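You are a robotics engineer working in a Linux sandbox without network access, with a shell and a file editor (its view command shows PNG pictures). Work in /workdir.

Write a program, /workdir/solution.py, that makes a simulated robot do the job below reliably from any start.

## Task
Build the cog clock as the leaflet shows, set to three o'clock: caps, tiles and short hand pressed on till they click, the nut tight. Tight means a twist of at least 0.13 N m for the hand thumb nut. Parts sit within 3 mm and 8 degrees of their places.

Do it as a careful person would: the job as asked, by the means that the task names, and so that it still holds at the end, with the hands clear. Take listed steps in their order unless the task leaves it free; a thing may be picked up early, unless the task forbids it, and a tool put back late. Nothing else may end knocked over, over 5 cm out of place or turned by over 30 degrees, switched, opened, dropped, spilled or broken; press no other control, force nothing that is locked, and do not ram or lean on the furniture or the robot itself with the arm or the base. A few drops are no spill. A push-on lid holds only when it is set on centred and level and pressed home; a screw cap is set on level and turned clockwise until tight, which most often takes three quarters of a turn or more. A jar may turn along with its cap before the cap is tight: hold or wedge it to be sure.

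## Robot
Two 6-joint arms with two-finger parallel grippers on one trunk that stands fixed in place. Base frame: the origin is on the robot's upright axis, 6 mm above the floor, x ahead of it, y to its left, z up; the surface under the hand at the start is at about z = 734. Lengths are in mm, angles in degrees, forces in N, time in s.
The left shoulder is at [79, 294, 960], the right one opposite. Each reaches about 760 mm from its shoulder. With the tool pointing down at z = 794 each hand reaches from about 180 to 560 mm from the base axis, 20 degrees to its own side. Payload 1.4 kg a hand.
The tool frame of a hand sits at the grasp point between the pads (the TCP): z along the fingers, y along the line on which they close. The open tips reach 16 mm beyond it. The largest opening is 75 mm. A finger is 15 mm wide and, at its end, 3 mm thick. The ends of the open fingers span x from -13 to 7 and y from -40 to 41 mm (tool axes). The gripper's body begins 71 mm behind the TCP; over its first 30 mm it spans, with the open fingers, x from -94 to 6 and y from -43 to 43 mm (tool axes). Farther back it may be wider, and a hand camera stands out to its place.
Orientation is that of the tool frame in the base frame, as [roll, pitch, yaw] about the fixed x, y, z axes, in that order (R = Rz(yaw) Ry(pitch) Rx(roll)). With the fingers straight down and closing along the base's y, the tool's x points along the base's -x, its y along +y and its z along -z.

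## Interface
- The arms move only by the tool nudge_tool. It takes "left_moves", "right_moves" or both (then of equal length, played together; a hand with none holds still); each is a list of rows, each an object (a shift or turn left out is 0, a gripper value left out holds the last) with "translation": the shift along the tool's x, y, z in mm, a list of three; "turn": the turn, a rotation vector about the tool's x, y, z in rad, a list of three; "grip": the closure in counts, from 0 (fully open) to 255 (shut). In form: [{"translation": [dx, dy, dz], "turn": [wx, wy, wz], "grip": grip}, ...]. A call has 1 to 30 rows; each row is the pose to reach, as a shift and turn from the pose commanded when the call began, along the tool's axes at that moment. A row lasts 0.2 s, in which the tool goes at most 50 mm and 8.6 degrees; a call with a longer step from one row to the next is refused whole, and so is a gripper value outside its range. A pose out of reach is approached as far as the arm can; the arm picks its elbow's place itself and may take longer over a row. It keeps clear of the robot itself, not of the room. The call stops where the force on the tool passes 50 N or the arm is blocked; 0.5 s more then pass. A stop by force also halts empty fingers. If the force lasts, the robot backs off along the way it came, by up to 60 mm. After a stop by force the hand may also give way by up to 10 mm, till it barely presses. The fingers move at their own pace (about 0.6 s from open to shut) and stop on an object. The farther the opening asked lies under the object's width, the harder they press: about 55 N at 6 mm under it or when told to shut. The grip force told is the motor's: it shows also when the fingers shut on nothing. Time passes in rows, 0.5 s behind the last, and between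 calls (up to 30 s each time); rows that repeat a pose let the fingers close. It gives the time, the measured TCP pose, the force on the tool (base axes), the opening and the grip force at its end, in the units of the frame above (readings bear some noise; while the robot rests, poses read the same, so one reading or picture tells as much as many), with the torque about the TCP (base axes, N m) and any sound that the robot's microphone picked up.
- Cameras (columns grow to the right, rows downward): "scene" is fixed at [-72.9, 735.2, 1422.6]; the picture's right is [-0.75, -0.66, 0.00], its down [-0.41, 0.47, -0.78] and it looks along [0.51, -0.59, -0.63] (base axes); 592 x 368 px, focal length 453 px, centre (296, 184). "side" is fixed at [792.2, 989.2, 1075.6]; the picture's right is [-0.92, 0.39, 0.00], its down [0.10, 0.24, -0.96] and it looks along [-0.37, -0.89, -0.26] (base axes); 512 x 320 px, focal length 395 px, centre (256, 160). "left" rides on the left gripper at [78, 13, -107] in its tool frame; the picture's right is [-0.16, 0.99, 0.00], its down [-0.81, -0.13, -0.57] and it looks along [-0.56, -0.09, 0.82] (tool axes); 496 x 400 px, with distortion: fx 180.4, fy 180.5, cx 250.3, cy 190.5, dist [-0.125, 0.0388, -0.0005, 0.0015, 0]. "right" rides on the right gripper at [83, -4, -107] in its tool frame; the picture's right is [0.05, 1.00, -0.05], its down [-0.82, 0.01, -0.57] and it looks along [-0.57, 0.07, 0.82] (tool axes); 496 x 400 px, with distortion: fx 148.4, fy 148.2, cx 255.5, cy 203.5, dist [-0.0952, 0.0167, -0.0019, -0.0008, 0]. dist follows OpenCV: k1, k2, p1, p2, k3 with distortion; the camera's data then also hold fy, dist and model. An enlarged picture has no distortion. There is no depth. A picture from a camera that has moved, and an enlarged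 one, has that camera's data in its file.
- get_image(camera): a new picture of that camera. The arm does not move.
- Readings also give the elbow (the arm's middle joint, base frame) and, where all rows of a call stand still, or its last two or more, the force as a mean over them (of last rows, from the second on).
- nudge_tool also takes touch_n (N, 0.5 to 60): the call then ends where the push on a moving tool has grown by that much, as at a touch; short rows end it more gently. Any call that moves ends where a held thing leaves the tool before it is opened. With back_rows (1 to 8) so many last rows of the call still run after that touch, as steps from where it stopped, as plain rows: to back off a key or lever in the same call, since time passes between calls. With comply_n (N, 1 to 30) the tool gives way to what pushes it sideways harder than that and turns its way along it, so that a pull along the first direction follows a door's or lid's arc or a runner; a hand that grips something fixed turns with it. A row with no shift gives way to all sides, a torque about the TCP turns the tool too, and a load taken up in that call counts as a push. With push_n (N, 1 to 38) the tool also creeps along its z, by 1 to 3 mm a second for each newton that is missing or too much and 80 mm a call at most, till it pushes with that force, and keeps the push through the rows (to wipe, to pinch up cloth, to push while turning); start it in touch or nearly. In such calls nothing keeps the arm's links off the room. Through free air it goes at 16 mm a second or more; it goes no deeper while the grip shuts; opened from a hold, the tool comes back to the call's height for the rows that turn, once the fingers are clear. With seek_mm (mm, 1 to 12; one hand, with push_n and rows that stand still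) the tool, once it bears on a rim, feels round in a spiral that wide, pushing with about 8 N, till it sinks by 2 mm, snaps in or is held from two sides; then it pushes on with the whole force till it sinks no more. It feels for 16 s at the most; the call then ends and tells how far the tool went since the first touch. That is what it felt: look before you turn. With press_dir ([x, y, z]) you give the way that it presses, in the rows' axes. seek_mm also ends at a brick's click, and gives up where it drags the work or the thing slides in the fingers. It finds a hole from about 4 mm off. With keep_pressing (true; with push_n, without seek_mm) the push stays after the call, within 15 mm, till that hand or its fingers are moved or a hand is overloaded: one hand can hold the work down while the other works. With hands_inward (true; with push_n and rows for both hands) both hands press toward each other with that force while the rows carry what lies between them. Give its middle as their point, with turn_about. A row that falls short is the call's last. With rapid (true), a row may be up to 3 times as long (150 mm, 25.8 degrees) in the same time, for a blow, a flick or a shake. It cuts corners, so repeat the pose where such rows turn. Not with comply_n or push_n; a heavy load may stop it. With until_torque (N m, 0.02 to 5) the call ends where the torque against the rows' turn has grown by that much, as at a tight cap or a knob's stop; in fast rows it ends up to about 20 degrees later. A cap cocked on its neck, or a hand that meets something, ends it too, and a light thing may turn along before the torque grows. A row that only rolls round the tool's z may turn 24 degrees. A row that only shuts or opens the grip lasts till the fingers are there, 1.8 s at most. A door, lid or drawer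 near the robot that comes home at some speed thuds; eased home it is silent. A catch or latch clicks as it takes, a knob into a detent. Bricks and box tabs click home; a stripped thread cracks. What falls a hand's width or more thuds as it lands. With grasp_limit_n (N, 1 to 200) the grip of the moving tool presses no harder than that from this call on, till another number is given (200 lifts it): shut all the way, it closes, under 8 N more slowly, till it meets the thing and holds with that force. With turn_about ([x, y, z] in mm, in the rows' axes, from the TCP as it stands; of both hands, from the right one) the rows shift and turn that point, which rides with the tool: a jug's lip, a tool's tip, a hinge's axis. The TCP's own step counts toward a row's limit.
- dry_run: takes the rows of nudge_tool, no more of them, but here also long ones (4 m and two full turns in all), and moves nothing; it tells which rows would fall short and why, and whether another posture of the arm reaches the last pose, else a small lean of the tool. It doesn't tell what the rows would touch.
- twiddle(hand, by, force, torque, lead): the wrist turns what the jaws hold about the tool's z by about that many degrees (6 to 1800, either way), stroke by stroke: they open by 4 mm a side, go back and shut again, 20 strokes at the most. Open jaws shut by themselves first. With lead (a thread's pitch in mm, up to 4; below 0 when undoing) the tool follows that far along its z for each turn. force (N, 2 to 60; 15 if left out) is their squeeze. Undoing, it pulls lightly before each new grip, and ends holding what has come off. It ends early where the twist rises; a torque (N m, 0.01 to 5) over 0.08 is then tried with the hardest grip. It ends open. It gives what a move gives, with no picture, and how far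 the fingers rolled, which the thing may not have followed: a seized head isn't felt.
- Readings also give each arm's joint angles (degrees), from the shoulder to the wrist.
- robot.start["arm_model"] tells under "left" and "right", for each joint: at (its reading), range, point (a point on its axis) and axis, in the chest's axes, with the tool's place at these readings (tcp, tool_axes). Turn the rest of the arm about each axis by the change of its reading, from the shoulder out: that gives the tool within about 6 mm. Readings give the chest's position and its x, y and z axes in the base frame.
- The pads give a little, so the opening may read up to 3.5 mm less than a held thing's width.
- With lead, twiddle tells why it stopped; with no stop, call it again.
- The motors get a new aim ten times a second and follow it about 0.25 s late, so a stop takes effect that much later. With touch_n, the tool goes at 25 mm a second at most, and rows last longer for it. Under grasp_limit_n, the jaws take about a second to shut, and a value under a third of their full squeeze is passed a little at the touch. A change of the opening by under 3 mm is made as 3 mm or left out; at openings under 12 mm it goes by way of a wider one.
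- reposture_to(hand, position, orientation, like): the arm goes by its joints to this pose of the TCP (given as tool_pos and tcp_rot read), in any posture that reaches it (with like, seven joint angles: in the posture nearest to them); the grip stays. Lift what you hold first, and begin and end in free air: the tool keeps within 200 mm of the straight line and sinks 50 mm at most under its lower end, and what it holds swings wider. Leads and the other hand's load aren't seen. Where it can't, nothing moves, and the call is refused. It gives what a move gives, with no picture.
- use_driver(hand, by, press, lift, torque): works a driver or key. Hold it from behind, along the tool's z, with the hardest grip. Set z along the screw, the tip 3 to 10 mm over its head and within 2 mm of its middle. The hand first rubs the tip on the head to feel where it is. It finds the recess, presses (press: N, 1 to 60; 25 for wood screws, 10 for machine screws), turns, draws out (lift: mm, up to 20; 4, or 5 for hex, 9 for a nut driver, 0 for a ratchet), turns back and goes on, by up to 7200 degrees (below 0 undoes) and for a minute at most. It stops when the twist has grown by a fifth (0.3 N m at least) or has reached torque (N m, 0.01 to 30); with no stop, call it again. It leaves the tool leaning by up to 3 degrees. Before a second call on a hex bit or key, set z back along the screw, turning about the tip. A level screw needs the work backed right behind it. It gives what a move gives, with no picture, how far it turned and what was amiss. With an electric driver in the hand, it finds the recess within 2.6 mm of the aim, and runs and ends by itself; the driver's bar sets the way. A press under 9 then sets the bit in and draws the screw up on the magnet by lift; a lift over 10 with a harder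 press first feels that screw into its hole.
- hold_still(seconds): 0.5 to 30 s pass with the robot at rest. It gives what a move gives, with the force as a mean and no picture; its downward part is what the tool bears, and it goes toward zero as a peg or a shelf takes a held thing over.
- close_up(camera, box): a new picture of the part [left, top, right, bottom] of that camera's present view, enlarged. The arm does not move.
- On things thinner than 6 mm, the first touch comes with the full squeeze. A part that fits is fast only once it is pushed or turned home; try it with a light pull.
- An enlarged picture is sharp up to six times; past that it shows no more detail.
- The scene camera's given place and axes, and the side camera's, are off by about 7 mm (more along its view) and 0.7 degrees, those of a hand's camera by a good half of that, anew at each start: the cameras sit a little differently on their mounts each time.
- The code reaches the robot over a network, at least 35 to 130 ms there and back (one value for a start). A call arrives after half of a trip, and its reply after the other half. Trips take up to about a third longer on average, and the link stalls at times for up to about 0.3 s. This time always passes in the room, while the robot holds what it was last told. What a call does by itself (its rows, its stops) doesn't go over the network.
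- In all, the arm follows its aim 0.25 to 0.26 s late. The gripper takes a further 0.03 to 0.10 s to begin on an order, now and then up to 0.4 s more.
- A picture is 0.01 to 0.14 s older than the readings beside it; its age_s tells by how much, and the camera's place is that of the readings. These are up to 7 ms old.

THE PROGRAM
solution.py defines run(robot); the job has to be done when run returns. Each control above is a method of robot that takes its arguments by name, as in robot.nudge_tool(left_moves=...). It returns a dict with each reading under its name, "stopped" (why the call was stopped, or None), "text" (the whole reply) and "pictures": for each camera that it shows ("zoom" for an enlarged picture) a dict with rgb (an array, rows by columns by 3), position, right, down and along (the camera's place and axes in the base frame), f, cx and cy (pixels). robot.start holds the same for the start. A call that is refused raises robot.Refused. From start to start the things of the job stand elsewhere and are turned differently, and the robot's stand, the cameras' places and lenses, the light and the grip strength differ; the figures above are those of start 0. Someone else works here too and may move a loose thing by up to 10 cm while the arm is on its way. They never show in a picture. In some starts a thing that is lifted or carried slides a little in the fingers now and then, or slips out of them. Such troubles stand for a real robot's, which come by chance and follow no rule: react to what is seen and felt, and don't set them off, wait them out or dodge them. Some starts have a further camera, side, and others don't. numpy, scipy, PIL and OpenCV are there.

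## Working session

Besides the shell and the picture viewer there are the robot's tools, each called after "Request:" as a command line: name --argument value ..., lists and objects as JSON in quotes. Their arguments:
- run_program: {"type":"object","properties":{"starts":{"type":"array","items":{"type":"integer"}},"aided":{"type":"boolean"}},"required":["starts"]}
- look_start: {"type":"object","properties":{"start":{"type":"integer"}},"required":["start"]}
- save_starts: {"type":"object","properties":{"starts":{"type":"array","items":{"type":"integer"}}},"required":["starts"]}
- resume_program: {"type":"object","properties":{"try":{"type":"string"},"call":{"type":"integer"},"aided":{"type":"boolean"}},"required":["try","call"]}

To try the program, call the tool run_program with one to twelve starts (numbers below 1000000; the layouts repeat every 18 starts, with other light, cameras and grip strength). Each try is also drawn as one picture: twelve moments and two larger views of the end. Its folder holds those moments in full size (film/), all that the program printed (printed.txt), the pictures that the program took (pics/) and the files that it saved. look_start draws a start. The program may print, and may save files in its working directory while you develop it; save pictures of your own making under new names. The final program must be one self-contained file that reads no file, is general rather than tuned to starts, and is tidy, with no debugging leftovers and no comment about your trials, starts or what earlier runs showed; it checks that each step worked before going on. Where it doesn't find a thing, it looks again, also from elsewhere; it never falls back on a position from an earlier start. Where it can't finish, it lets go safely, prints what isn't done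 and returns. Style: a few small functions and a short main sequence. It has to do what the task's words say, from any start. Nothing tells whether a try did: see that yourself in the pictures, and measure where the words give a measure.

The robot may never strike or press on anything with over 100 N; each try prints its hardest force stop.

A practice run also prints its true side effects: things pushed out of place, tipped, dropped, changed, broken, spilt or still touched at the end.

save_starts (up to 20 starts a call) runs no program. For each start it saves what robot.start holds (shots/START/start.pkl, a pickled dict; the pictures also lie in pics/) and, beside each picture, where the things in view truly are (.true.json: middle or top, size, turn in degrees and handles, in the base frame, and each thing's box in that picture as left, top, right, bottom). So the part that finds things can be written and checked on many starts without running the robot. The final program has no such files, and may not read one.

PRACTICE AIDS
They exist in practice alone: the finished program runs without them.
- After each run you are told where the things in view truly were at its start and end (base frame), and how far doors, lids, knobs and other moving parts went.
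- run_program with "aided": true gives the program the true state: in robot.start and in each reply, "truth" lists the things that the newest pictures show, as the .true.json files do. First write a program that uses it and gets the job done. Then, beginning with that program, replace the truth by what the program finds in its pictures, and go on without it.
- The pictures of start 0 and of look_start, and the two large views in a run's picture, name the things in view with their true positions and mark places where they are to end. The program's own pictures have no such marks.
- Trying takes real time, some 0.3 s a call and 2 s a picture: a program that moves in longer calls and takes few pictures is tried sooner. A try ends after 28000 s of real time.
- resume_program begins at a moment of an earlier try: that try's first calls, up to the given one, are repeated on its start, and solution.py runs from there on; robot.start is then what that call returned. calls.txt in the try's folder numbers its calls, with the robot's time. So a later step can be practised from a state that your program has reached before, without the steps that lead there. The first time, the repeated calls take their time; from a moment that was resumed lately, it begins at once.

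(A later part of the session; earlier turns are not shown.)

Request:
run_program --starts '[4,22,23,6,3,2,0,8]'

```text
start 4: the program ran to its end; ended at 208 s after 145 calls; force stops 1, the hardest at 54 N; side effects: cogs nut is still touched; picture: runs/013_start4/film.png
truly, at the start (base frame, mm): copper cog wheel middle [284.0, 198.0, 759.0], turned -7.0 degrees; silver cog wheel middle [461.0, 314.0, 760.0], turned -56.0 degrees; teal cog wheel middle [576.0, 400.0, 757.0], turned -21.0 degrees; gold cog wheel middle [431.0, 240.0, 760.0], turned 98.0 degrees; red cog wheel middle [433.0, 421.0, 756.0], turned 88.0 degrees; blue cog wheel middle [534.0, 305.0, 760.0], turned 34.0 degrees; long clock hand middle [507.0, -265.0, 758.0], turned -23.0 degrees; arbor cap middle [382.0, -219.0, 759.0], turned 50.0 degrees; arbor cap middle [267.0, -160.0, 759.0], turned -123.0 degrees; arbor cap middle [272.0, 47.0, 759.0], turned -126.0 degrees; number twelve tile middle [286.0, 87.0, 759.0], turned -51.0 degrees; number three tile middle [284.0, -268.0, 759.0], turned 143.0 degrees; number six tile middle [414.0, -332.0, 748.0], turned 80.0 degrees; number nine tile middle [354.0, -102.0, 759.0], turned 109.0 degrees; short clock hand middle [317.0, -314.0, 758.0], turned -80.0 degrees; hand thumb nut middle [257.0, -223.0, 759.0], turned 139.0 degrees
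truly, at the end (base frame, mm): copper cog wheel middle [270.0, 199.0, 756.0], turned -7.0 degrees; silver cog wheel middle [461.0, 313.0, 760.0], turned -56.0 degrees; teal cog wheel middle [576.0, 400.0, 757.0], turned -21.0 degrees; gold cog wheel middle [431.0, 240.0, 760.0], turned 98.0 degrees; red cog wheel middle [433.0, 421.0, 756.0], turned 88.0 degrees; blue cog wheel middle [534.0, 304.0, 760.0], turned 34.0 degrees; long clock hand middle [473.0, 44.0, 785.0], turned 0.0 degrees; arbor cap middle [382.0, -219.0, 759.0], turned 50.0 degrees; arbor cap middle [267.0, -160.0, 759.0], turned -123.0 degrees; arbor cap middle [272.0, 47.0, 759.0], turned -126.0 degrees; number twelve tile middle [286.0, 87.0, 759.0], turned -51.0 degrees; number three tile middle [284.0, -268.0, 759.0], turned 143.0 degrees; number six tile middle [414.0, -332.0, 748.0], turned 80.0 degrees; number nine tile middle [354.0, -102.0, 759.0], turned 109.0 degrees; short clock hand middle [405.0, 5.0, 825.0], turned -106.0 degrees; hand thumb nut middle [430.0, 42.0, 833.0], turned 138.0 degrees
9.72] -> [ 30.   -22.24   7.81   1.86   2.61  -1.71] F 16 IN 
  held 0.24 [-0.14  0.04  0.21] [-0.04 -0.16 -0.04]
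  panel 0.01 [-0.55  2.77  2.41  0.34 -1.17  0.09]
   press 0 [ 30.76 -19.71   2.19   1.04   2.74  -1.4 ] [ 2.5  4.1 28.1] 
  held 0.15 [0.25 1.11 1.04] [-3.05 -1.95  1.18]
  panel -0.01 [ 2.73  6.34  2.15 -1.36 -0.93 -0.05]
   press 10 [ 30.49 -20.52  -7.43   4.16   7.8   -1.84] [ 0.6  0.4 10.9] heard: snap | stops so far: 1, the hardest at 54 N | stopped in row 3 (right hand): the force on the tool passed its limit at 54 N (the readings are from after the stop); the commanded pose is now the measured one
  after 0.40 [ 24.38 -20.46  -1.23   1.84   1.73  -8.96] cam [  35.66 -116.03  123.86]
long hand right lean 10 seen 0.50 [ 2.51  5.99 -2.27] over ground -1.9
  down [ 1.33 -0.08  0.94] [2.  1.2 0.5]
  open 16.1 stops so far: 1, the hardest at 54 N
  held 0.46 [-0.41 -0.04  0.79] [ 0.18 -0.33  0.1 ]
  panel 0.04 [-5.27  2.42 -1.35 -0.01  0.23  0.15]
  panel 0.05 [-0.45 -6.34 -5.54 -1.07 -0.06 -0.49]
  panel 0.06 [-0.68 -7.05 -5.13 -0.18  0.18 -0.53]
   A [-4.9   4.77 21.08] -> [-4.84  5.4   8.89 -0.81  0.04  0.66] F -0 IN stops so far: 1, the hardest at 54 N
  panel 0.03 [ 8.89 -1.27  6.42  0.16 -0.66 -0.81]
  panel 0.04 [ 7.81 -1.86  5.33  0.88 -1.   -0.38]
   B [-7.95 -5.3   4.54] -> [-2.13 -2.69  1.01 -0.66  1.26 -0.25] F -0 IN stops so far: 1, the hardest at 54 N
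  panel 0.04 [-3.37 -0.34 -1.93 -0.96 -0.38 -0.22]
  panel 0.04 [ 0.11  4.26  6.08 -0.28  0.57 -0.22]
   C [ 8.9  -6.72 22.89] -> [ 5.32 -8.01  5.54 -1.19 -0.4  -0.67] F -2 IN stops so far: 1, the hardest at 54 N
  panel 0.03 [-2.83 -4.39 -6.21  0.06  0.87 -0.04]
   press 0 [-1.6   1.46  1.09 -1.07  0.02 -0.24] [9.1 6.9 0.4] stops so far: 1, the hardest at 54 N
  panel 0.03 [ 5.49  2.31  3.95  0.6  -1.2  -0.4 ]
   press 8 [-6.31 -4.03 -9.69 -0.13  1.53  0.32] [ 0.2 -1.1  1.6] stops so far: 1, the hardest at 54 N
  after 0.05 [ 2.86 -1.99 -6.1  -0.09 -0.07  0.05] cam [-60.71 -74.78 145.02]
nut right lean 10 seen 0.57 [0.11 0.39 0.31] over ground 0.6
  down [2.   0.98 0.73] [ 0.5 -0.4  0.3]
  open 15.8 stops so far: 1, the hardest at 54 N
  held 0.53 [-0.72 -0.31  0.59] [ 0.24 -0.17 -0.04]
  panel 0.03 [-1.85 -4.34 -2.64 -1.13  0.55  0.55]
  panel 0.03 [-2.41 -2.77 -2.79 -1.82 -0.28 -0.58]
  panel 0.04 [ 1.65  1.15  1.42  0.05  0.47 -0.11]
   C [-3.67  4.8   7.91] -> [-1.73  7.01 -6.44  1.71 -0.31  0.51] F 0 IN stops so far: 1, the hardest at 54 N
calls 145 real 288 s, in calls 269

start 22: the program ran to its end; ended at 202 s after 152 calls; force stops 0; side effects: cogs nut is still touched; picture: runs/013_start22/film.png
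truly, at the start (base frame, mm): copper cog wheel middle [284.0, 198.0, 759.0], turned -7.0 degrees; silver cog wheel middle [461.0, 314.0, 760.0], turned -56.0 degrees; teal cog wheel middle [576.0, 400.0, 757.0], turned -21.0 degrees; gold cog wheel middle [431.0, 240.0, 760.0], turned 98.0 degrees; red cog wheel middle [433.0, 421.0, 756.0], turned 88.0 degrees; blue cog wheel middle [534.0, 305.0, 760.0], turned 34.0 degrees; long clock hand middle [507.0, -265.0, 758.0], turned -23.0 degrees; arbor cap middle [382.0, -219.0, 759.0], turned 50.0 degrees; arbor cap middle [267.0, -160.0, 759.0], turned -123.0 degrees; arbor cap middle [272.0, 47.0, 759.0], turned -126.0 degrees; number twelve tile middle [286.0, 87.0, 759.0], turned -51.0 degrees; number three tile middle [284.0, -268.0, 759.0], turned 143.0 degrees; number six tile middle [412.0, -324.0, 754.0], turned 81.0 degrees; number nine tile middle [354.0, -102.0, 759.0], turned 109.0 degrees; short clock hand middle [317.0, -314.0, 758.0], turned -80.0 degrees; hand thumb nut middle [257.0, -223.0, 759.0], turned 139.0 degrees
truly, at the end (base frame, mm): copper cog wheel middle [284.0, 198.0, 759.0], turned -7.0 degrees; silver cog wheel middle [461.0, 314.0, 760.0], turned -56.0 degrees; teal cog wheel middle [576.0, 401.0, 757.0], turned -21.0 degrees; gold cog wheel middle [431.0, 240.0, 760.0], turned 98.0 degrees; red cog wheel middle [433.0, 422.0, 756.0], turned 88.0 degrees; blue cog wheel middle [534.0, 305.0, 760.0], turned 34.0 degrees; long clock hand middle [465.0, 42.0, 829.0], turned -5.0 degrees; arbor cap middle [382.0, -219.0, 759.0], turned 50.0 degrees; arbor cap middle [267.0, -160.0, 759.0], turned -123.0 degrees; arbor cap middle [272.0, 47.0, 759.0], turned -126.0 degrees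; number twelve tile middle [286.0, 87.0, 759.0], turned -51.0 degrees; number three tile middle [284.0, -268.0, 759.0], turned 143.0 degrees; number six tile middle [411.0, -324.0, 754.0], turned 82.0 degrees; number nine tile middle [354.0, -102.0, 759.0], turned 109.0 degrees; short clock hand middle [429.0, 24.0, 825.0], turned -95.0 degrees; hand thumb nut middle [431.0, 46.0, 847.0], turned 108.0 degrees
short hand right lean 10 seen 0.56 [ 3.99  3.09 -1.27] over ground -3.8
  down [-2.18 -0.38 -0.51] [ 3.   0.3 -0.9]
  open 16.2 
  held 0.45 [-1.64 -0.12  0.56] [0.68 0.09 0.63]
   B [-0.62  3.46 31.69] -> [-0.29  3.31 20.8   1.26  1.01 -0.77] F -1 IN 
   C [ 1.07 -1.27 29.15] -> [-1.48 -0.34 19.47  1.42  0.43 -0.78] F 1 IN 
   A [ 2.01 -4.41 27.87] -> [ 0.78 -2.85 18.35  1.48  0.49 -0.44] F 1 IN 
   press 0 [ 0.79 -2.94 16.3   0.58  1.16 -0.38] [-3.6 -3.  17.1] 
   press 10 [ 0.82 -2.98 16.34  0.35  1.47 -0.39] [-2.8 -2.4 24.3] 
  panel 0.03 [-1.95 -2.9  -2.74 -0.59  0.26 -0.54]
   press 20 [ 1.85 -6.81  6.71  0.07  0.6   0.43] [-1.2 -2.  28.8] 
  panel 0.03 [-3.35 -3.91 -3.47 -0.33 -0.21  0.59]
   press 28 [ 1.53 -5.2   6.34 -0.46  0.68 -0.82] [-3.9 -4.2 34.7] 
  panel 0.03 [-4.32 -3.61 -5.52  0.49 -0.41  0.22]
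   press 35 [ 1.05 -4.18  7.17 -1.05  0.16 -0.47] [-0.1 -1.9 41.2] 
  after 0.57 [-0.31 -0.03  0.99  0.79  0.34  0.71] cam [ 40.77 -92.83 137.36]
long hand right lean 10 seen 0.47 [ 3.55  7.3  -0.07] over ground -2.6
  down [0.58 0.29 1.12] [-4.2 -0.8  0.4]
  open 16.2 
  held 0.48 [ 0.81 -0.12  1.1 ] [0.95 0.65 0.06]
   B [ 3.47  0.27 22.82] -> [ 3.69 -0.7  15.34  1.48 -1.02 -0.04] F 7 out 
   C [ 4.44  1.08 22.34] -> [ 1.34  0.94 11.42  0.5   0.02 -0.05] F -1 IN 
   A [ 0.3  -1.66 15.47] -> [ 0.34 -0.27  5.15  0.54  0.3  -0.11] F -2 IN 
   press 0 [ 0.42 -0.18  4.27  0.78  0.25 -0.13] [-0.1  0.3  1.1] 
   press 8 [ 0.61  0.32 -0.13  0.12  0.21  0.02] [5.2 4.2 8.3] heard: snap
  after 0.16 [ 1.29  0.54 -0.39  0.54  0.97  0.7 ] cam [-65.58 -75.06 139.16]
nut right lean 10 seen 0.59 [1.83 0.73 2.6 ] over ground 0.1
  down [ 0.41 -0.17  0.89] [-1.6 -2.   0.6]
  open 15.1 
  held 0.51 [-0.93 -0.24  1.09] [ 0.51 -0.   -0.16]
   C [ 0.43 -1.53 12.17] -> [-0.52  1.55  6.   -1.29 -0.34 -0.24] F 2 out 
calls 152 real 304 s, in calls 287

start 23: the program ran to its end; ended at 247 s after 217 calls; force stops 0; side effects: the hand isn't clear of cogs three; picture: runs/013_start23/film.png
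truly, at the start (base frame, mm): copper cog wheel middle [252.0, 161.0, 760.0], turned 84.0 degrees; silver cog wheel middle [457.0, 330.0, 764.0], turned -25.0 degrees; teal cog wheel middle [615.0, 230.0, 753.0], turned -37.0 degrees; gold cog wheel middle [265.0, 232.0, 761.0], turned -6.0 degrees; red cog wheel middle [318.0, 299.0, 764.0], turned -94.0 degrees; blue cog wheel middle [439.0, 215.0, 764.0], turned -19.0 degrees; long clock hand middle [555.0, -276.0, 759.0], turned 6.0 degrees; arbor cap middle [303.0, -324.0, 764.0], turned -131.0 degrees; arbor cap middle [255.0, -162.0, 764.0], turned -170.0 degrees; arbor cap middle [345.0, -339.0, 764.0], turned -2.0 degrees; number twelve tile middle [216.0, -357.0, 756.0], turned 102.0 degrees; number three tile middle [307.0, -249.0, 763.0], turned 180.0 degrees; number six tile middle [263.0, -210.0, 763.0], turned 95.0 degrees; number nine tile middle [336.0, -279.0, 763.0], turned 174.0 degrees; short clock hand middle [352.0, -166.0, 763.0], turned -5.0 degrees; hand thumb nut middle [254.0, -289.0, 763.0], turned -8.0 degrees
truly, at the end (base frame, mm): copper cog wheel middle [252.0, 161.0, 760.0], turned 84.0 degrees; silver cog wheel middle [457.0, 330.0, 764.0], turned -25.0 degrees; teal cog wheel middle [615.0, 230.0, 753.0], turned -37.0 degrees; gold cog wheel middle [265.0, 232.0, 761.0], turned -6.0 degrees; red cog wheel middle [318.0, 299.0, 764.0], turned -94.0 degrees; blue cog wheel middle [439.0, 215.0, 764.0], turned -19.0 degrees; arbor cap middle [303.0, -324.0, 764.0], turned -131.0 degrees; arbor cap middle [255.0, -162.0, 764.0], turned -170.0 degrees; arbor cap middle [345.0, -339.0, 764.0], turned -2.0 degrees; number twelve tile middle [216.0, -357.0, 756.0], turned 102.0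 degrees; number three tile middle [403.0, -106.0, 791.0], turned -94.0 degrees; number six tile middle [306.0, -163.0, 763.0], turned 92.0 degrees; number nine tile middle [416.0, 76.0, 791.0], turned -94.0 degrees; short clock hand middle [354.0, -165.0, 763.0], turned 8.0 degrees; hand thumb nut middle [254.0, -289.0, 763.0], turned -8.0 degrees; clock panel middle [419.0, -15.0, 802.0], turned -94.0 degrees
0.5]
  open 21.5 
  held 0.09 [-3.4   3.13 -3.82] [ 0.68  0.04 -0.45]
  held 0.07 [ 0.59 -0.08  0.36] [0.34 1.64 0.23]
  held 0.03 [ 0.53 -0.78  0.7 ] [0.11 0.6  0.08]
  held 0.09 [-0.7  -0.36 -0.19] [ 1.6   0.56 -1.69]
   C [2.46 1.28 7.3 ] -> [-0.63  2.24  2.73  2.11 -1.02  1.38] F 4 IN 
  held 0.14 [4.5  0.68 2.02] [-0.59  1.93 -0.98]
  held 0.09 [-3.29  0.34 -3.28] [-0.31 -0.54  0.12]
   B [4.64 0.78 6.13] -> [ 3.98  0.03  4.9   0.11 -1.61  1.14] F 7 out 
  held 0.15 [ 3.55 -0.25  2.84] [-0.59  0.7  -0.76]
  held 0.09 [-4.05 -5.03 -2.64] [ 0.76 -0.5   0.34]
   A [ 3.58 -0.39  4.89] -> [ 0.38  4.96  4.79  0.3  -0.63  0.56] F 8 out 
  held 0.11 [ 3.35 -0.78  3.09] [-0.66  0.41 -0.33]
  held 0.13 [ 0.77  5.85 -0.74] [-0.85 -0.66 -0.23]
   C [3.5  1.47 4.8 ] -> [ 1.89 -2.53  1.73 -0.69  0.63  0.86] F 7 IN 
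  held 0.14 [ 0.08  0.12 -0.29] [-0.39 -0.31 -0.42]
   press 0 [ 2.1  -2.32  1.93 -0.89  0.26  0.7 ] [-3.6 -4.4  1.3] 
  held 0.09 [2.83 2.86 2.43] [ 0.09  1.83 -0.21]
   press 10 [ 4.11 -5.37 -1.1  -0.9  -1.67  0.97] [-2.6 -3.4 11.8] 
  held 0.13 [2.65 1.09 1.88] [-1.31  0.52  0.32]
   press 20 [ 6.28 -6.67 -3.58 -1.92 -2.54  1.15] [-2.3 -1.1 22.5] 
  held 0.10 [-0.27 -1.    0.14] [ 0.39 -0.77 -0.89]
   press 28 [ 6.07 -5.71 -3.89 -0.85 -2.18  2.01] [-1.2  1.1 28.6] 
  held 0.12 [4.1  0.13 3.87] [ 1.17 -0.65 -0.23]
   press 35 [ 8.98 -6.04 -8.61  0.34 -1.72  1.61] [-0.5  2.4 28.2] 
  after 0.12 [ 12.93  -5.86 -11.98  -1.08  -3.23   3.33] cam [101.3    1.73 118.55]
tile III right lean 10 seen 0.65 [0.37 6.55 1.43] over ground -3.4
  down [ 1.34 -1.1   1.06] [-0.1  0.   1.1]
  open 15.9 
  held 0.69 [ 0.21 -0.05  0.36] [-0.06  0.22 -0.08]
   B [-2.11  1.12 10.6 ] -> [ 0.11 -0.61  2.73  0.59 -0.5  -0.79] F 2 IN 
   A [ 2.91 -3.    8.34] -> [ 2.65 -2.44  5.61 -0.05 -0.49 -0.88] F 8 out 
   C [-1.47  2.24 10.76] -> [-0.18 -0.15  1.29 -0.38 -0.23  0.08] F 2 IN 
   press 0 [-0.23 -0.28  1.08 -0.01 -0.1  -0.01] [2.8 1.  5.9] 
   press 10 [-0.16 -0.05  1.03  0.26 -0.25  0.07] [ 2.4  1.6 10.9] 
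   press 20 [-0.15 -0.05  0.68  0.2  -2.36  0.02] [-1.  -1.3 17.4] 
  panel 0.24 [-2.28 -1.24 -6.18  1.1   1.04 -0.12]
   press 28 [ 0.61  1.83  2.58 -0.4  -2.2   1.27] [-0.8  0.  24.2] 
  held 0.34 [-0.1   0.06 -0.18] [ 0.04 -1.68 -1.03]
  panel 0.02 [6.44 4.71 8.55 0.58 0.31 1.83]
   press 35 [ 12.54 -10.42 -18.66  -0.8   -0.91   0.06] [ 0.7 -1.9 21.1] 
  after 0.11 [  8.71   0.67 -13.43   0.62  -3.13   1.12] cam [ 96.1    3.07 126.63]
calls 217 real 519 s, in calls 499

start 6: the program ran to its end; ended at 190 s after 153 calls; force stops 0; side effects: cogs cap1 is still touched; picture: runs/013_start6/film.png
truly, at the start (base frame, mm): copper cog wheel middle [345.0, 302.0, 765.0], turned -170.0 degrees; silver cog wheel middle [534.0, 346.0, 765.0], turned -102.0 degrees; teal cog wheel middle [613.0, 391.0, 765.0], turned -92.0 degrees; gold cog wheel middle [472.0, 288.0, 765.0], turned 10.0 degrees; red cog wheel middle [524.0, 430.0, 765.0], turned -119.0 degrees; blue cog wheel middle [367.0, 497.0, 765.0], turned 11.0 degrees; long clock hand middle [565.0, -89.0, 764.0], turned 121.0 degrees; arbor cap middle [305.0, -35.0, 754.0], turned 150.0 degrees; arbor cap middle [305.0, 15.0, 757.0], turned -83.0 degrees; number twelve tile middle [410.0, -182.0, 765.0], turned 127.0 degrees; number three tile middle [300.0, -77.0, 754.0], turned -34.0 degrees; number six tile middle [350.0, -238.0, 765.0], turned 42.0 degrees; number nine tile middle [393.0, -229.0, 765.0], turned 130.0 degrees; short clock hand middle [476.0, -88.0, 764.0], turned 28.0 degrees; hand thumb nut middle [368.0, -82.0, 765.0], turned -173.0 degrees; clock panel middle [485.0, 127.0, 805.0], turned -90.0 degrees
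truly, at the end (base frame, mm): copper cog wheel middle [345.0, 302.0, 765.0], turned -170.0 degrees; silver cog wheel middle [534.0, 346.0, 765.0], turned -102.0 degrees; teal cog wheel middle [613.0, 391.0, 765.0], turned -92.0 degrees; gold cog wheel middle [472.0, 288.0, 765.0], turned 10.0 degrees; red cog wheel middle [524.0, 430.0, 765.0], turned -119.0 degrees; blue cog wheel middle [452.0, 83.0, 807.0], turned -42.0 degrees; long clock hand middle [565.0, -89.0, 764.0], turned 121.0 degrees; arbor cap middle [465.0, -159.0, 765.0], turned 167.0 degrees; arbor cap middle [451.0, 82.0, 823.0], turned 129.0 degrees; arbor cap middle [305.0, 15.0, 757.0], turned -83.0 degrees; number twelve tile middle [410.0, -182.0, 765.0], turned 127.0 degrees; number three tile middle [300.0, -77.0, 754.0], turned -34.0 degrees; number six tile middle [350.0, -238.0, 765.0], turned 42.0 degrees; number nine tile middle [393.0, -229.0, 765.0], turned 130.0 degrees; short clock hand middle [476.0, -88.0, 764.0], turned 28.0 degrees; hand thumb nut middle [368.0, -82.0, 765.0], turned -173.0 degrees
[-1.46  0.08  0.03] [-0.04  0.08  0.16]
   A [-3.78 -0.21 19.4 ] -> [-0.33  0.2  13.49  0.02 -0.69 -0.06] F 2 IN 
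   B [-1.39  1.02 20.44] -> [-0.3   0.27 11.21  0.   -0.28 -0.06] F 1 IN 
   C [-3.7   1.   18.21] -> [-0.49 -0.14 12.14 -0.28 -0.27 -0.08] F 1 IN 
   press 0 [-0.42  0.07  3.92 -0.19 -0.22 -0.07] [0.1 0.1 2.1] 
   press 8 [-0.38 -0.03 -0.35 -0.22 -0.11 -0.11] [-4.9  1.2  5.4] 
  after 0.55 [-0.54  0.03 -0.45  0.11 -0.21 -0.14] cam [-102.47  -19.91  126.27]
cap at 4 left lean 5 seen 0.37 [ 8.04 -4.15  5.57] over ground 3.5
  down [-0.91  0.5  -0.19] [-2.4  2.7 -0.1]
  open 14.1 
  held 0.26 [-0.77  0.04 -1.01] [ 1.19 -1.13 -0.11]
  held 0.27 [ 0.2  -0.02 -0.23] [ 0.8  -0.3  -0.06]
  held 0.30 [-0.02 -0.   -0.01] [-0.06 -0.3  -0.01]
  held 0.31 [ 0.16  0.03 -0.34] [-0.12 -0.65 -0.02]
   A [0.35 0.51 8.31] -> [ 1.68  0.52  4.46 -0.51  0.7  -0.27] F 5 out 
  held 0.32 [-0.03  0.03  0.06] [-0.39  0.01  0.02]
  held 0.31 [-0.02 -0.04  0.11] [0.25 0.55 0.  ]
   C [1.29 0.16 6.65] -> [ 1.79  0.47  4.31  0.19 -0.64 -0.15] F 4 out 
  held 0.31 [ 0.02  0.03 -0.03] [-0.26 -0.09  0.01]
  held 0.32 [-0.16 -0.01  0.19] [-0.01 -0.49 -0.01]
   B [0.55 0.19 8.32] -> [ 1.42  0.46  4.26 -0.99  0.34 -0.39] F 2 out 
  held 0.29 [ 0.13 -0.02 -0.17] [ 0.36  0.56 -0.  ]
  held 0.30 [ 0.04 -0.01 -0.04] [-0.05  0.08  0.01]
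   C [2.14 0.53 7.21] -> [ 1.47  0.31  4.34  0.5  -0.56  0.01] F 2 out 
  held 0.29 [ 0.05 -0.   -0.09] [ 0.12 -0.04 -0.01]
  held 0.31 [-0.06  0.04  0.07] [-0.3  -0.08  0.01]
   C [-0.5  -0.24  9.67] -> [ 1.42  0.34  4.39 -0.19  0.03  0.13] F 2 out 
  held 0.30 [ 0.05 -0.03 -0.04] [ 0.32  0.18 -0.01]
  held 0.31 [ 0.07 -0.   -0.15] [ 0.07 -0.3  -0.01]
   C [ 0.56 -0.04  8.54] -> [1.72 0.42 4.51 0.43 0.17 0.26] F 2 out 
  held 0.32 [0.02 0.06 0.03] [-0.55  0.34  0.04]
  held 0.31 [-0.03 -0.02 -0.06] [ 0.21 -0.79 -0.03]
   C [1.89 0.51 6.63] -> [ 1.62  0.43  4.56 -0.34  0.42  0.11] F 3 out 
  held 0.33 [-0.01  0.05  0.12] [-0.54  0.71  0.05]
  held 0.30 [-0.05 -0.01  0.15] [-0.2   0.6   0.02]
   C [1.53 0.8  7.5 ] -> [ 1.63  0.3   4.28 -0.51 -1.73 -0.14] F 7 out 
Traceback (most recent call last):
  File "solution.py", line 953, in run
    try: main(Counting(robot))
         ~~~~^^^^^^^^^^^^^^^^^
  File "solution.py", line 1054, in main
    insert(arm,part)
    ~~~~~~^^^^^^^^^^
  File "solution.py", line 1030, in insert
    else: raise Setback('no luck')
          ^^^^^^^^^^^^^^^^^^^^^^^^
<run_path>.Setback: no luck

calls 153 real 387 s, in calls 372

start 3: the program ran to its end; ended at 184 s after 140 calls; force stops 0; side effects: none; picture: runs/013_start3/film.png
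truly, at the start (base frame, mm): copper cog wheel middle [438.0, 325.0, 754.0], turned 136.0 degrees; silver cog wheel middle [294.0, 285.0, 754.0], turned -150.0 degrees; teal cog wheel middle [603.0, 313.0, 751.0], turned 140.0 degrees; gold cog wheel middle [349.0, 363.0, 754.0], turned -172.0 degrees; red cog wheel middle [279.0, 415.0, 754.0], turned 87.0 degrees; blue cog wheel middle [505.0, 454.0, 754.0], turned -122.0 degrees; long clock hand middle [625.0, 91.0, 742.0], turned -78.0 degrees; arbor cap middle [300.0, -101.0, 754.0], turned 22.0 degrees; arbor cap middle [276.0, 79.0, 743.0], turned 24.0 degrees; arbor cap middle [322.0, -165.0, 754.0], turned 63.0 degrees; number twelve tile middle [439.0, -250.0, 748.0], turned 118.0 degrees; number three tile middle [326.0, -215.0, 753.0], turned 33.0 degrees; number six tile middle [310.0, -69.0, 753.0], turned 83.0 degrees; number nine tile middle [272.0, 28.0, 743.0], turned 11.0 degrees; short clock hand middle [411.0, -69.0, 753.0], turned -102.0 degrees; hand thumb nut middle [467.0, -136.0, 753.0], turned -20.0 degrees
truly, at the end (base frame, mm): copper cog wheel middle [438.0, 325.0, 754.0], turned 136.0 degrees; silver cog wheel middle [294.0, 285.0, 754.0], turned -150.0 degrees; teal cog wheel middle [603.0, 313.0, 751.0], turned 140.0 degrees; gold cog wheel middle [349.0, 363.0, 754.0], turned -172.0 degrees; red cog wheel middle [279.0, 415.0, 754.0], turned 87.0 degrees; blue cog wheel middle [505.0, 454.0, 754.0], turned -122.0 degrees; long clock hand middle [478.0, 125.0, 820.0], turned 2.0 degrees; arbor cap middle [300.0, -101.0, 754.0], turned 22.0 degrees; arbor cap middle [276.0, 79.0, 743.0], turned 24.0 degrees; arbor cap middle [322.0, -165.0, 754.0], turned 63.0 degrees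; number twelve tile middle [439.0, -250.0, 748.0], turned 117.0 degrees; number three tile middle [326.0, -215.0, 753.0], turned 33.0 degrees; number six tile middle [310.0, -69.0, 753.0], turned 83.0 degrees; number nine tile middle [272.0, 28.0, 743.0], turned 11.0 degrees; short clock hand middle [447.0, 103.0, 816.0], turned -88.0 degrees; hand thumb nut middle [404.0, -172.0, 753.0], turned -17.0 degrees
short hand left lean 10 seen 0.54 [ 7.71 -0.4   1.81] over ground 0.4
  down [0.17 0.34 0.06] [ 3.2 -1.8  0.1]
  open 15.0 
  held 0.45 [-1.95 -0.04 -1.13] [0.3  0.24 0.57]
   C [-1.05  1.24 26.29] -> [-0.32  1.01 17.66 -0.17 -0.02 -0.02] F 0 IN 
   B [-0.82 -0.54 26.03] -> [-1.13 -1.09 15.79  0.13  0.26  0.  ] F 0 IN 
   A [-1.34 -2.14 25.01] -> [-1.01 -1.55 19.12  0.14 -0.04 -0.26] F 2 IN 
   press 0 [-0.18 -0.08  2.75  0.91 -0.1  -0.39] [ 0.5 -0.9  2.2] 
   press 10 [-0.09 -0.25  0.07 -0.34  0.16 -0.24] [-3.1  1.1  6.3] heard: snap
   press 20 [-0.23 -0.44  0.27 -0.46  0.26 -0.16] [ 1.6 -1.8 18.5] 
   press 28 [-0.31 -0.53  0.48 -0.85  0.47 -0.12] [-1.2 -0.3 24.4] 
   press 35 [-0.36 -0.61  0.54 -0.97  0.62 -0.11] [-0.9  0.6 26.4] 
  after 0.54 [ 0.18  0.17 -0.94  0.7  -0.38 -0.65] cam [-60.48 -83.1  126.9 ]
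long hand left lean 25 seen 0.57 [8.41 2.57 0.66] over ground 0.3
  down [-2.01  0.25 -1.58] [ 8.3 -3.4  1.5]
  open 15.7 
  held 0.33 [-4.86  0.18 -2.43] [ 2.74 -0.47 -0.69]
  held 0.23 [-0.11 -0.39  0.22] [ 1.79 -0.88 -1.56]
  held 0.28 [ 0.   -0.33  0.07] [ 1.59  0.06 -1.43]
   B [-1.88  3.02 15.86] -> [-0.47  2.83 14.62  0.8  -3.    2.6 ] F 10 out 
   A [-1.77  1.33 17.19] -> [-2.09  1.5  13.69  0.52  0.04 -0.3 ] F 5 out 
   C [ 0.83  2.9  17.49] -> [-0.23  0.96 10.12  0.06  0.23 -0.39] F 0 IN 
   press 0 [-0.02  0.92  2.58  0.21  0.15 -0.29] [ 0.8 -0.6  1.5] 
   press 8 [-0.17  1.26 -0.27  0.23  0.21 -0.35] [-2.8  2.1  5.1] 
  after 0.21 [0.27 1.54 0.23 1.91 3.71 0.1 ] cam [ -40.47 -116.69  103.78]
nut right lean 25 seen 0.08 [  5.18 -16.58  -9.36] over ground -10.8
gone
calls 140 real 249 s, in calls 232

start 2: the program ran to its end; ended at 120 s after 90 calls; force stops 0; side effects: none; picture: runs/013_start2/film.png
truly, at the start (base frame, mm): copper cog wheel middle [353.0, 133.0, 746.0], turned -133.0 degrees; silver cog wheel middle [484.0, 184.0, 748.0], turned -42.0 degrees; teal cog wheel middle [669.0, 233.0, 748.0], turned 143.0 degrees; gold cog wheel middle [404.0, 323.0, 748.0], turned 48.0 degrees; red cog wheel middle [503.0, 276.0, 748.0], turned -160.0 degrees; blue cog wheel middle [581.0, 226.0, 748.0], turned -72.0 degrees; long clock hand middle [677.0, -288.0, 746.0], turned -104.0 degrees; arbor cap middle [449.0, -298.0, 747.0], turned 0.0 degrees; arbor cap middle [381.0, -110.0, 747.0], turned 69.0 degrees; number twelve tile middle [398.0, -287.0, 747.0], turned 51.0 degrees; number three tile middle [556.0, -414.0, 736.0], turned 116.0 degrees; number six tile middle [387.0, -161.0, 747.0], turned -32.0 degrees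; number nine tile middle [385.0, -39.0, 747.0], turned 145.0 degrees; short clock hand middle [513.0, -244.0, 746.0], turned 91.0 degrees; hand thumb nut middle [508.0, -309.0, 747.0], turned 172.0 degrees; clock panel middle [545.0, -24.0, 787.0], turned -86.0 degrees
truly, at the end (base frame, mm): copper cog wheel middle [353.0, 133.0, 746.0], turned -133.0 degrees; silver cog wheel middle [484.0, 184.0, 748.0], turned -42.0 degrees; teal cog wheel middle [669.0, 233.0, 748.0], turned 143.0 degrees; gold cog wheel middle [432.0, 325.0, 748.0], turned 37.0 degrees; red cog wheel middle [503.0, 276.0, 748.0], turned -160.0 degrees; blue cog wheel middle [581.0, 226.0, 748.0], turned -72.0 degrees; long clock hand middle [677.0, -288.0, 746.0], turned -104.0 degrees; arbor cap middle [449.0, -298.0, 747.0], turned 0.0 degrees; arbor cap middle [565.0, -368.0, 747.0], turned -88.0 degrees; arbor cap middle [381.0, -110.0, 747.0], turned 69.0 degrees; number twelve tile middle [398.0, -287.0, 747.0], turned 51.0 degrees; number three tile middle [556.0, -414.0, 736.0], turned 116.0 degrees; number six tile middle [387.0, -161.0, 747.0], turned -32.0 degrees; number nine tile middle [385.0, -39.0, 747.0], turned 145.0 degrees; short clock hand middle [513.0, -244.0, 746.0], turned 91.0 degrees; hand thumb nut middle [508.0, -309.0, 747.0], turned 172.0 degrees
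copper cog left lean 25 seen 0.17 [ 5.67  4.21 10.72] over ground 7.1
gone
gold cog left lean 35 seen 0.44 [ 3.08  6.49 -2.63] over ground -2.3
  down [-0.42  0.4   0.31] [ 0.9 -1.5 -0.7]
  open 0.0 
  held 0.10 [4.15 4.27 3.82] [-0.81  1.39  0.17]
  held 0.14 [-4.21  4.94 -2.21] [ 0.94 -0.53  0.95]
  held 0.10 [-0.29  2.07 -0.14] [ 1.39 -0.26  0.03]
  held 0.10 [-4.83  4.94 -3.57] [-0.36  0.4  -0.02]
   C [ 0.81  3.   24.36] -> [ 3.34  7.81 16.32 -0.05  0.98 -0.71] F 1 out 
  held 0.09 [3.14 4.18 2.93] [-0.86 -1.34 -0.08]
  held 0.11 [-3.81  4.98 -3.96] [0.24 0.03 1.25]
   A [ 4.91  3.38 18.95] -> [ 7.05  8.63 13.25  0.47 -1.41 -0.51] F 0 IN 
  held 0.12 [-0.51 -2.44 -0.15] [0.16 0.05 0.07]
  held 0.13 [-3.23  1.02 -2.34] [1.17 0.07 1.34]
   B [-0.58 -1.13 20.74] -> [-0.07  0.15 12.88  0.48  0.37 -1.82] F 0 IN 
  held 0.11 [-4.05  5.31 -3.06] [-1.41  0.25 -0.32]
   press 0 [ 5.3   2.81 10.04  0.82 -0.27  0.26] [-2.9  2.4  3.7] 
  held 0.13 [-1.81  5.63 -1.17] [ 0.7  -0.77  0.42]
   press 8 [10.33  5.69  4.43 -0.12 -1.09 -0.  ] [ 5.7 -3.1  4.1] 
  after 0.11 [ 8.42  4.96  4.63  0.2   0.26 -0.85] cam [-105.77   72.64   72.86]
Traceback (most recent call last):
  File "solution.py", line 953, in run
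    try: main(Counting(robot))
         ~~~~^^^^^^^^^^^^^^^^^
  File "solution.py", line 1048, in main
    part=bench.parts[i]; c,arm,g=direct_plan(arms,part,part.pose)
                                 ~~~~~~~~~~~^^^^^^^^^^^^^^^^^^^^^
  File "solution.py", line 914, in direct_plan
    costs = strain(arm, part, pose, holds) + (seating.min(0) if part.round else seating)
            ~~~~~~^^^^^^^^^^^^^^^^^^^^^^^^
  File "solution.py", line 898, in strain
    tools, widths = pose @ flat_holds, np.array([width(part, grip) for grip in flat_holds])
                    ~~~~~^~~~~~~~~~~~
ValueError: matmul: Input operand 0 does not have enough dimensions (has 0, gufunc core with signature (n?,k),(k,m?)->(n?,m?) requires 1)

calls 90 real 115 s, in calls 103

start 0: the program ran to its end; ended at 167 s after 138 calls; force stops 0; side effects: the hand isn't clear of cogs copper; picture: runs/013_start0/film.png
truly, at the start (base frame, mm): copper cog wheel middle [356.0, 362.0, 751.0], turned 98.0 degrees; silver cog wheel middle [398.0, 511.0, 751.0], turned 24.0 degrees; teal cog wheel middle [601.0, 396.0, 751.0], turned 64.0 degrees; gold cog wheel middle [353.0, 183.0, 751.0], turned -18.0 degrees; red cog wheel middle [336.0, 463.0, 751.0], turned 99.0 degrees; blue cog wheel middle [609.0, 528.0, 751.0], turned -113.0 degrees; long clock hand middle [700.0, 146.0, 738.0], turned -111.0 degrees; arbor cap middle [373.0, -29.0, 751.0], turned -169.0 degrees; arbor cap middle [450.0, -207.0, 751.0], turned -81.0 degrees; number twelve tile middle [516.0, 4.0, 750.0], turned -74.0 degrees; number three tile middle [380.0, -74.0, 750.0], turned 6.0 degrees; number six tile middle [343.0, 64.0, 739.0], turned -86.0 degrees; number nine tile middle [533.0, -199.0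, 750.0], turned 155.0 degrees; short clock hand middle [415.0, -123.0, 750.0], turned 162.0 degrees; hand thumb nut middle [531.0, -45.0, 750.0], turned -170.0 degrees; clock panel middle [515.0, 174.0, 791.0], turned -87.0 degrees
truly, at the end (base frame, mm): copper cog wheel middle [508.0, 217.0, 787.0], turned 59.0 degrees; silver cog wheel middle [398.0, 511.0, 751.0], turned 24.0 degrees; teal cog wheel middle [601.0, 396.0, 751.0], turned 64.0 degrees; gold cog wheel middle [554.0, 176.0, 793.0], turned -29.0 degrees; red cog wheel middle [336.0, 463.0, 751.0], turned 99.0 degrees; blue cog wheel middle [609.0, 528.0, 751.0], turned -113.0 degrees; long clock hand middle [700.0, 146.0, 738.0], turned -111.0 degrees; arbor cap middle [568.0, -163.0, 751.0], turned 42.0 degrees; arbor cap middle [373.0, -29.0, 751.0], turned -169.0 degrees; arbor cap middle [450.0, -207.0, 751.0], turned -81.0 degrees; number twelve tile middle [516.0, 4.0, 750.0], turned -74.0 degrees; number three tile middle [380.0, -74.0, 750.0], turned 6.0 degrees; number six tile middle [343.0, 64.0, 739.0], turned -86.0 degrees; number nine tile middle [533.0, -199.0, 750.0], turned 155.0 degrees; short clock hand middle [415.0, -123.0, 750.0], turned 162.0 degrees; hand thumb nut middle [531.0, -45.0, 750.0], turned -170.0 degrees
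 open 16.6 
  held 0.46 [-0.85  0.   -0.12] [-0.27 -0.21 -0.37]
   C [ 1.59 -0.41 21.75] -> [ 0.43 -0.22 12.93  0.03 -0.81  0.07] F -1 IN 
   A [-1.08 -0.48 17.37] -> [-0.56 -0.44  8.21 -0.01 -0.26  0.1 ] F -3 IN 
   B [ 7.58  0.02 22.91] -> [-0.43 -0.    8.22  0.41 -2.81  0.26] F -2 IN 
   press 0 [-0.59  0.13  0.15  0.33 -1.16  0.32] [ 5.3 -1.5  1.3] 
   press 8 [ 0.42  0.02  0.01  0.21 -0.08  0.32] [ 1.1 -0.5  7.9] 
  after 0.48 [-0.53  0.11  0.18  0.   -0.19  0.23] cam [-93.28  14.7  128.38]
copper cog left lean 10 seen 0.48 [ 5.46 -0.19 -0.71] over ground -0.7
  down [ 1.57 -0.21  0.87] [-2.4 -0.5  1. ]
  open 16.6 
  held 0.46 [ 0.36 -0.05  0.76] [-0.03 -0.02  0.16]
   A [-1.36 -1.8  14.29] -> [-1.42 -2.25 11.39 -6.38  0.32  0.03] F 9 out 
   B [ 0.85 -3.66 14.43] -> [ 0.73 -4.07 11.52 -7.24  0.01 -0.35] F 11 out 
  held 0.28 [-0.78  0.6   0.03] [-0.53 -1.42  0.64]
   C [-2.27  4.03 11.03] -> [-1.49  1.84  8.8  -9.39 -1.38 -2.14] F 5 out 
   C [-4.95 15.97  6.51] -> [ -4.58  16.32   6.23 -14.87  -1.68  -2.05] F 11 IN left hand out of reach, approached as far as the arm can: row 5 (row 5: joint 4 at its end (1 is at the shoulder); short by 7.0 mm and 3.0 degrees)
   press 0 [ -4.43  16.56   6.05 -16.78  -2.13  -2.21] [ 8.5 -1.  12.9] left hand out of reach, approached as far as the arm can: row 2 (row 2: joint 4 at its end (1 is at the shoulder); short by 3.0 mm and 2.0 degrees)
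   press 8 [ -4.3   16.6    5.71 -17.06  -2.2   -2.11] [ 2.6  0.3 18.2] 
  after 0.49 [ -5.27  16.01   6.27 -15.74  -5.54  -2.96] cam [  1.08  84.75 132.76]
^
  File "solution.py", line 988, in pick
    arm.travel(shift(0,0,22)@part.pose@g,jaws=width(part,g)+12)
    ~~~~~~~~~~^^^^^^^^^^^^^^^^^^^^^^^^^^^^^^^^^^^^^^^^^^^^^^^^^
  File "solution.py", line 743, in travel
    self.play(rows + (self.shaken(rows[-1]) if settle else rows[-1:]), jaws)
    ~~~~~~~~~^^^^^^^^^^^^^^^^^^^^^^^^^^^^^^^^^^^^^^^^^^^^^^^^^^^^^^^^^^^^^^^
  File "solution.py", line 682, in play
    self.note(self.robot.nudge_tool(**{f"{self.side}_moves": rows}, **options))
              ~~~~~~~~~~~~~~~~~~~~~^^^^^^^^^^^^^^^^^^^^^^^^^^^^^^^^^^^^^^^^^^^
  File "solution.py", line 944, in g
    try: return f(**k)
                ~^^^^^
           ~~~~~~~~~~~~^^
Refused: row 1 steps farther than a row can; nothing moved

calls 138 real 310 s, in calls 294

start 8: the program ran to its end; ended at 185 s after 153 calls; force stops 0; side effects: the hand isn't clear of cogs short; picture: runs/013_start8/film.png
truly, at the start (base frame, mm): copper cog wheel middle [344.0, 132.0, 744.0], turned 7.0 degrees; silver cog wheel middle [574.0, 438.0, 748.0], turned 150.0 degrees; teal cog wheel middle [644.0, 266.0, 748.0], turned 64.0 degrees; gold cog wheel middle [502.0, 250.0, 748.0], turned -104.0 degrees; red cog wheel middle [382.0, 319.0, 748.0], turned -104.0 degrees; blue cog wheel middle [588.0, 371.0, 748.0], turned 142.0 degrees; long clock hand middle [677.0, -134.0, 749.0], turned -167.0 degrees; arbor cap middle [509.0, -288.0, 748.0], turned 136.0 degrees; arbor cap middle [642.0, -235.0, 748.0], turned 170.0 degrees; arbor cap middle [390.0, -55.0, 748.0], turned -114.0 degrees; number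 twelve tile middle [443.0, -252.0, 747.0], turned 114.0 degrees; number three tile middle [551.0, -111.0, 747.0], turned 116.0 degrees; number six tile middle [598.0, -308.0, 741.0], turned 9.0 degrees; number nine tile middle [509.0, -146.0, 747.0], turned -6.0 degrees; short clock hand middle [379.0, -148.0, 747.0], turned 151.0 degrees; hand thumb nut middle [490.0, -203.0, 747.0], turned -37.0 degrees
truly, at the end (base frame, mm): copper cog wheel middle [344.0, 132.0, 744.0], turned 7.0 degrees; silver cog wheel middle [574.0, 438.0, 748.0], turned 150.0 degrees; teal cog wheel middle [644.0, 266.0, 748.0], turned 64.0 degrees; gold cog wheel middle [502.0, 250.0, 748.0], turned -104.0 degrees; red cog wheel middle [382.0, 319.0, 748.0], turned -104.0 degrees; blue cog wheel middle [588.0, 371.0, 748.0], turned 142.0 degrees; long clock hand middle [677.0, -134.0, 749.0], turned -167.0 degrees; arbor cap middle [642.0, -235.0, 748.0], turned 170.0 degrees; arbor cap middle [390.0, -55.0, 748.0], turned -114.0 degrees; number twelve tile middle [443.0, -252.0, 747.0], turned 114.0 degrees; number three tile middle [551.0, -111.0, 747.0], turned 116.0 degrees; number six tile middle [598.0, -308.0, 741.0], turned 9.0 degrees; number nine tile middle [512.0, 176.0, 775.0], turned -85.0 degrees; short clock hand middle [529.0, 61.0, 813.0], turned -68.0 degrees; hand thumb nut middle [490.0, -203.0, 747.0], turned -37.0 degrees; clock panel middle [531.0, 82.0, 787.0], turned -84.0 degrees
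12 -1.1  -1.4  -0.25 -0.19 -0.19]
   A [ 0.19 -1.13 10.26] -> [ 0.09 -0.65  5.11  0.1  -1.11  0.65] F 7 out 
  panel 0.30 [-0.22  0.43 -0.1  -0.11 -0.34 -0.01]
  panel 0.30 [-0.84 -0.74 -1.   -0.08 -0.17 -0.27]
   C [-0.52 -1.23  8.37] -> [-0.71 -0.43  1.34  0.05  0.05  0.23] F 2 IN 
  panel 0.30 [-0.56 -0.16 -0.65 -0.17 -0.28 -0.15]
   press 0 [-0.5  -0.34  1.47  0.02  0.08  0.16] [-4.2  0.2  1.6] 
  panel 0.30 [-1.34  0.27 -2.53 -0.21  0.   -0.14]
   press 10 [ 0.06 -0.12 -0.08  0.32 -0.92  0.17] [ 0.1 -0.1  8. ] heard: snap
  panel 0.30 [-2.78 -0.12 -4.03 -0.45 -0.05 -0.31]
   press 20 [-0.59 -0.03  0.21  0.11 -0.01  0.4 ] [-3.3  1.2 16.4] 
  panel 0.32 [-3.75  0.46 -4.61 -1.09 -0.31 -0.27]
   press 28 [-0.54 -0.    0.2  -0.12  0.21  0.31] [-2.5  3.8 22.7] 
  held 0.22 [ 0.47 -0.16  1.01] [0.32 0.96 0.73]
  panel 0.32 [-6.36  1.01 -6.41 -1.67 -0.26 -0.31]
   press 35 [-0.42 -0.23 -1.11 -0.25  1.55 -0.4 ] [-0.3  4.3 26.2] 
  after 0.13 [-2.9  -0.02 -6.99 -3.98 -1.36 -0.16] cam [-132.05   16.58   57.89]
short hand left lean 20 seen 0.59 [-10.55  -7.36   6.06] over ground 2.3
  down [ 1.89 -2.58  2.94] [-1.9  3.   0.6]
  open 14.8 
  held 0.24 [-4.18  0.28 -1.69] [-0.76  2.39 -0.95]
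  held 0.23 [0.01 0.05 0.07] [ 0.62  0.23 -0.74]
  held 0.24 [-0.24 -0.08  0.33] [-0.03  0.6  -0.72]
  held 0.27 [-0.34 -0.19  0.46] [-0.61  0.9  -1.86]
   B [-1.12 -1.26 26.06] -> [-0.47 -1.11 18.76 -0.56 -1.23  2.75] F -1 IN 
  held 0.27 [-0.06  0.04  0.15] [-0.61 -0.26 -0.58]
  held 0.26 [-0.25  0.33  0.35] [-1.36 -0.02  0.02]
   A [-1.05 -0.46 26.74] -> [-0.81  0.38 18.41 -0.82  1.12  1.52] F 0 IN 
  held 0.32 [-0.19 -0.28  0.22] [ 0.03  0.22 -0.43]
  held 0.27 [-0.09  0.02  0.1 ] [-0.18 -0.16 -0.56]
   C [ 1.21  1.82 27.72] -> [ 1.27 -0.19 19.99 -0.19 -0.26  1.07] F 1 IN 
  held 0.09 [-1.49 -1.16 -1.93] [-0.81 -1.58 -0.2 ]
   press 0 [ 1.24 -0.05  4.87  0.51  1.29  0.91] [ 2.3 -2.4  2.9] 
  held 0.06 [-1.1   0.42 -0.07] [-0.6  -0.29 -0.25]
   press 10 [0.59 0.19 3.82 0.74 1.8  1.2 ] [-0.7 -0.1  8.9] heard: snap
  held 0.09 [ 0.48 -0.26  0.27] [-0.64  0.51  0.13]
   press 20 [0.95 0.06 3.32 0.27 2.15 1.2 ] [-0.1 -2.2 18.5] 
  held 0.08 [-0.45  0.25  0.57] [-0.76  1.68  0.68]
   press 28 [ 0.36  0.49  2.89 -1.72  2.38  0.79] [-3.2  0.4 23. ] 
  held 0.07 [-0.58  2.13 -0.21] [ 0.42 -0.61  0.4 ]
   press 35 [-1.75 -0.2   3.47 -0.94  2.7   0.24] [-3.  -1.6 27.5] 
  after 0.13 [-0.29 -0.52 -2.81 -3.39  3.89  1.15] cam [  68.04 -105.93   93.23]
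calls 153 real 353 s, in calls 336
```

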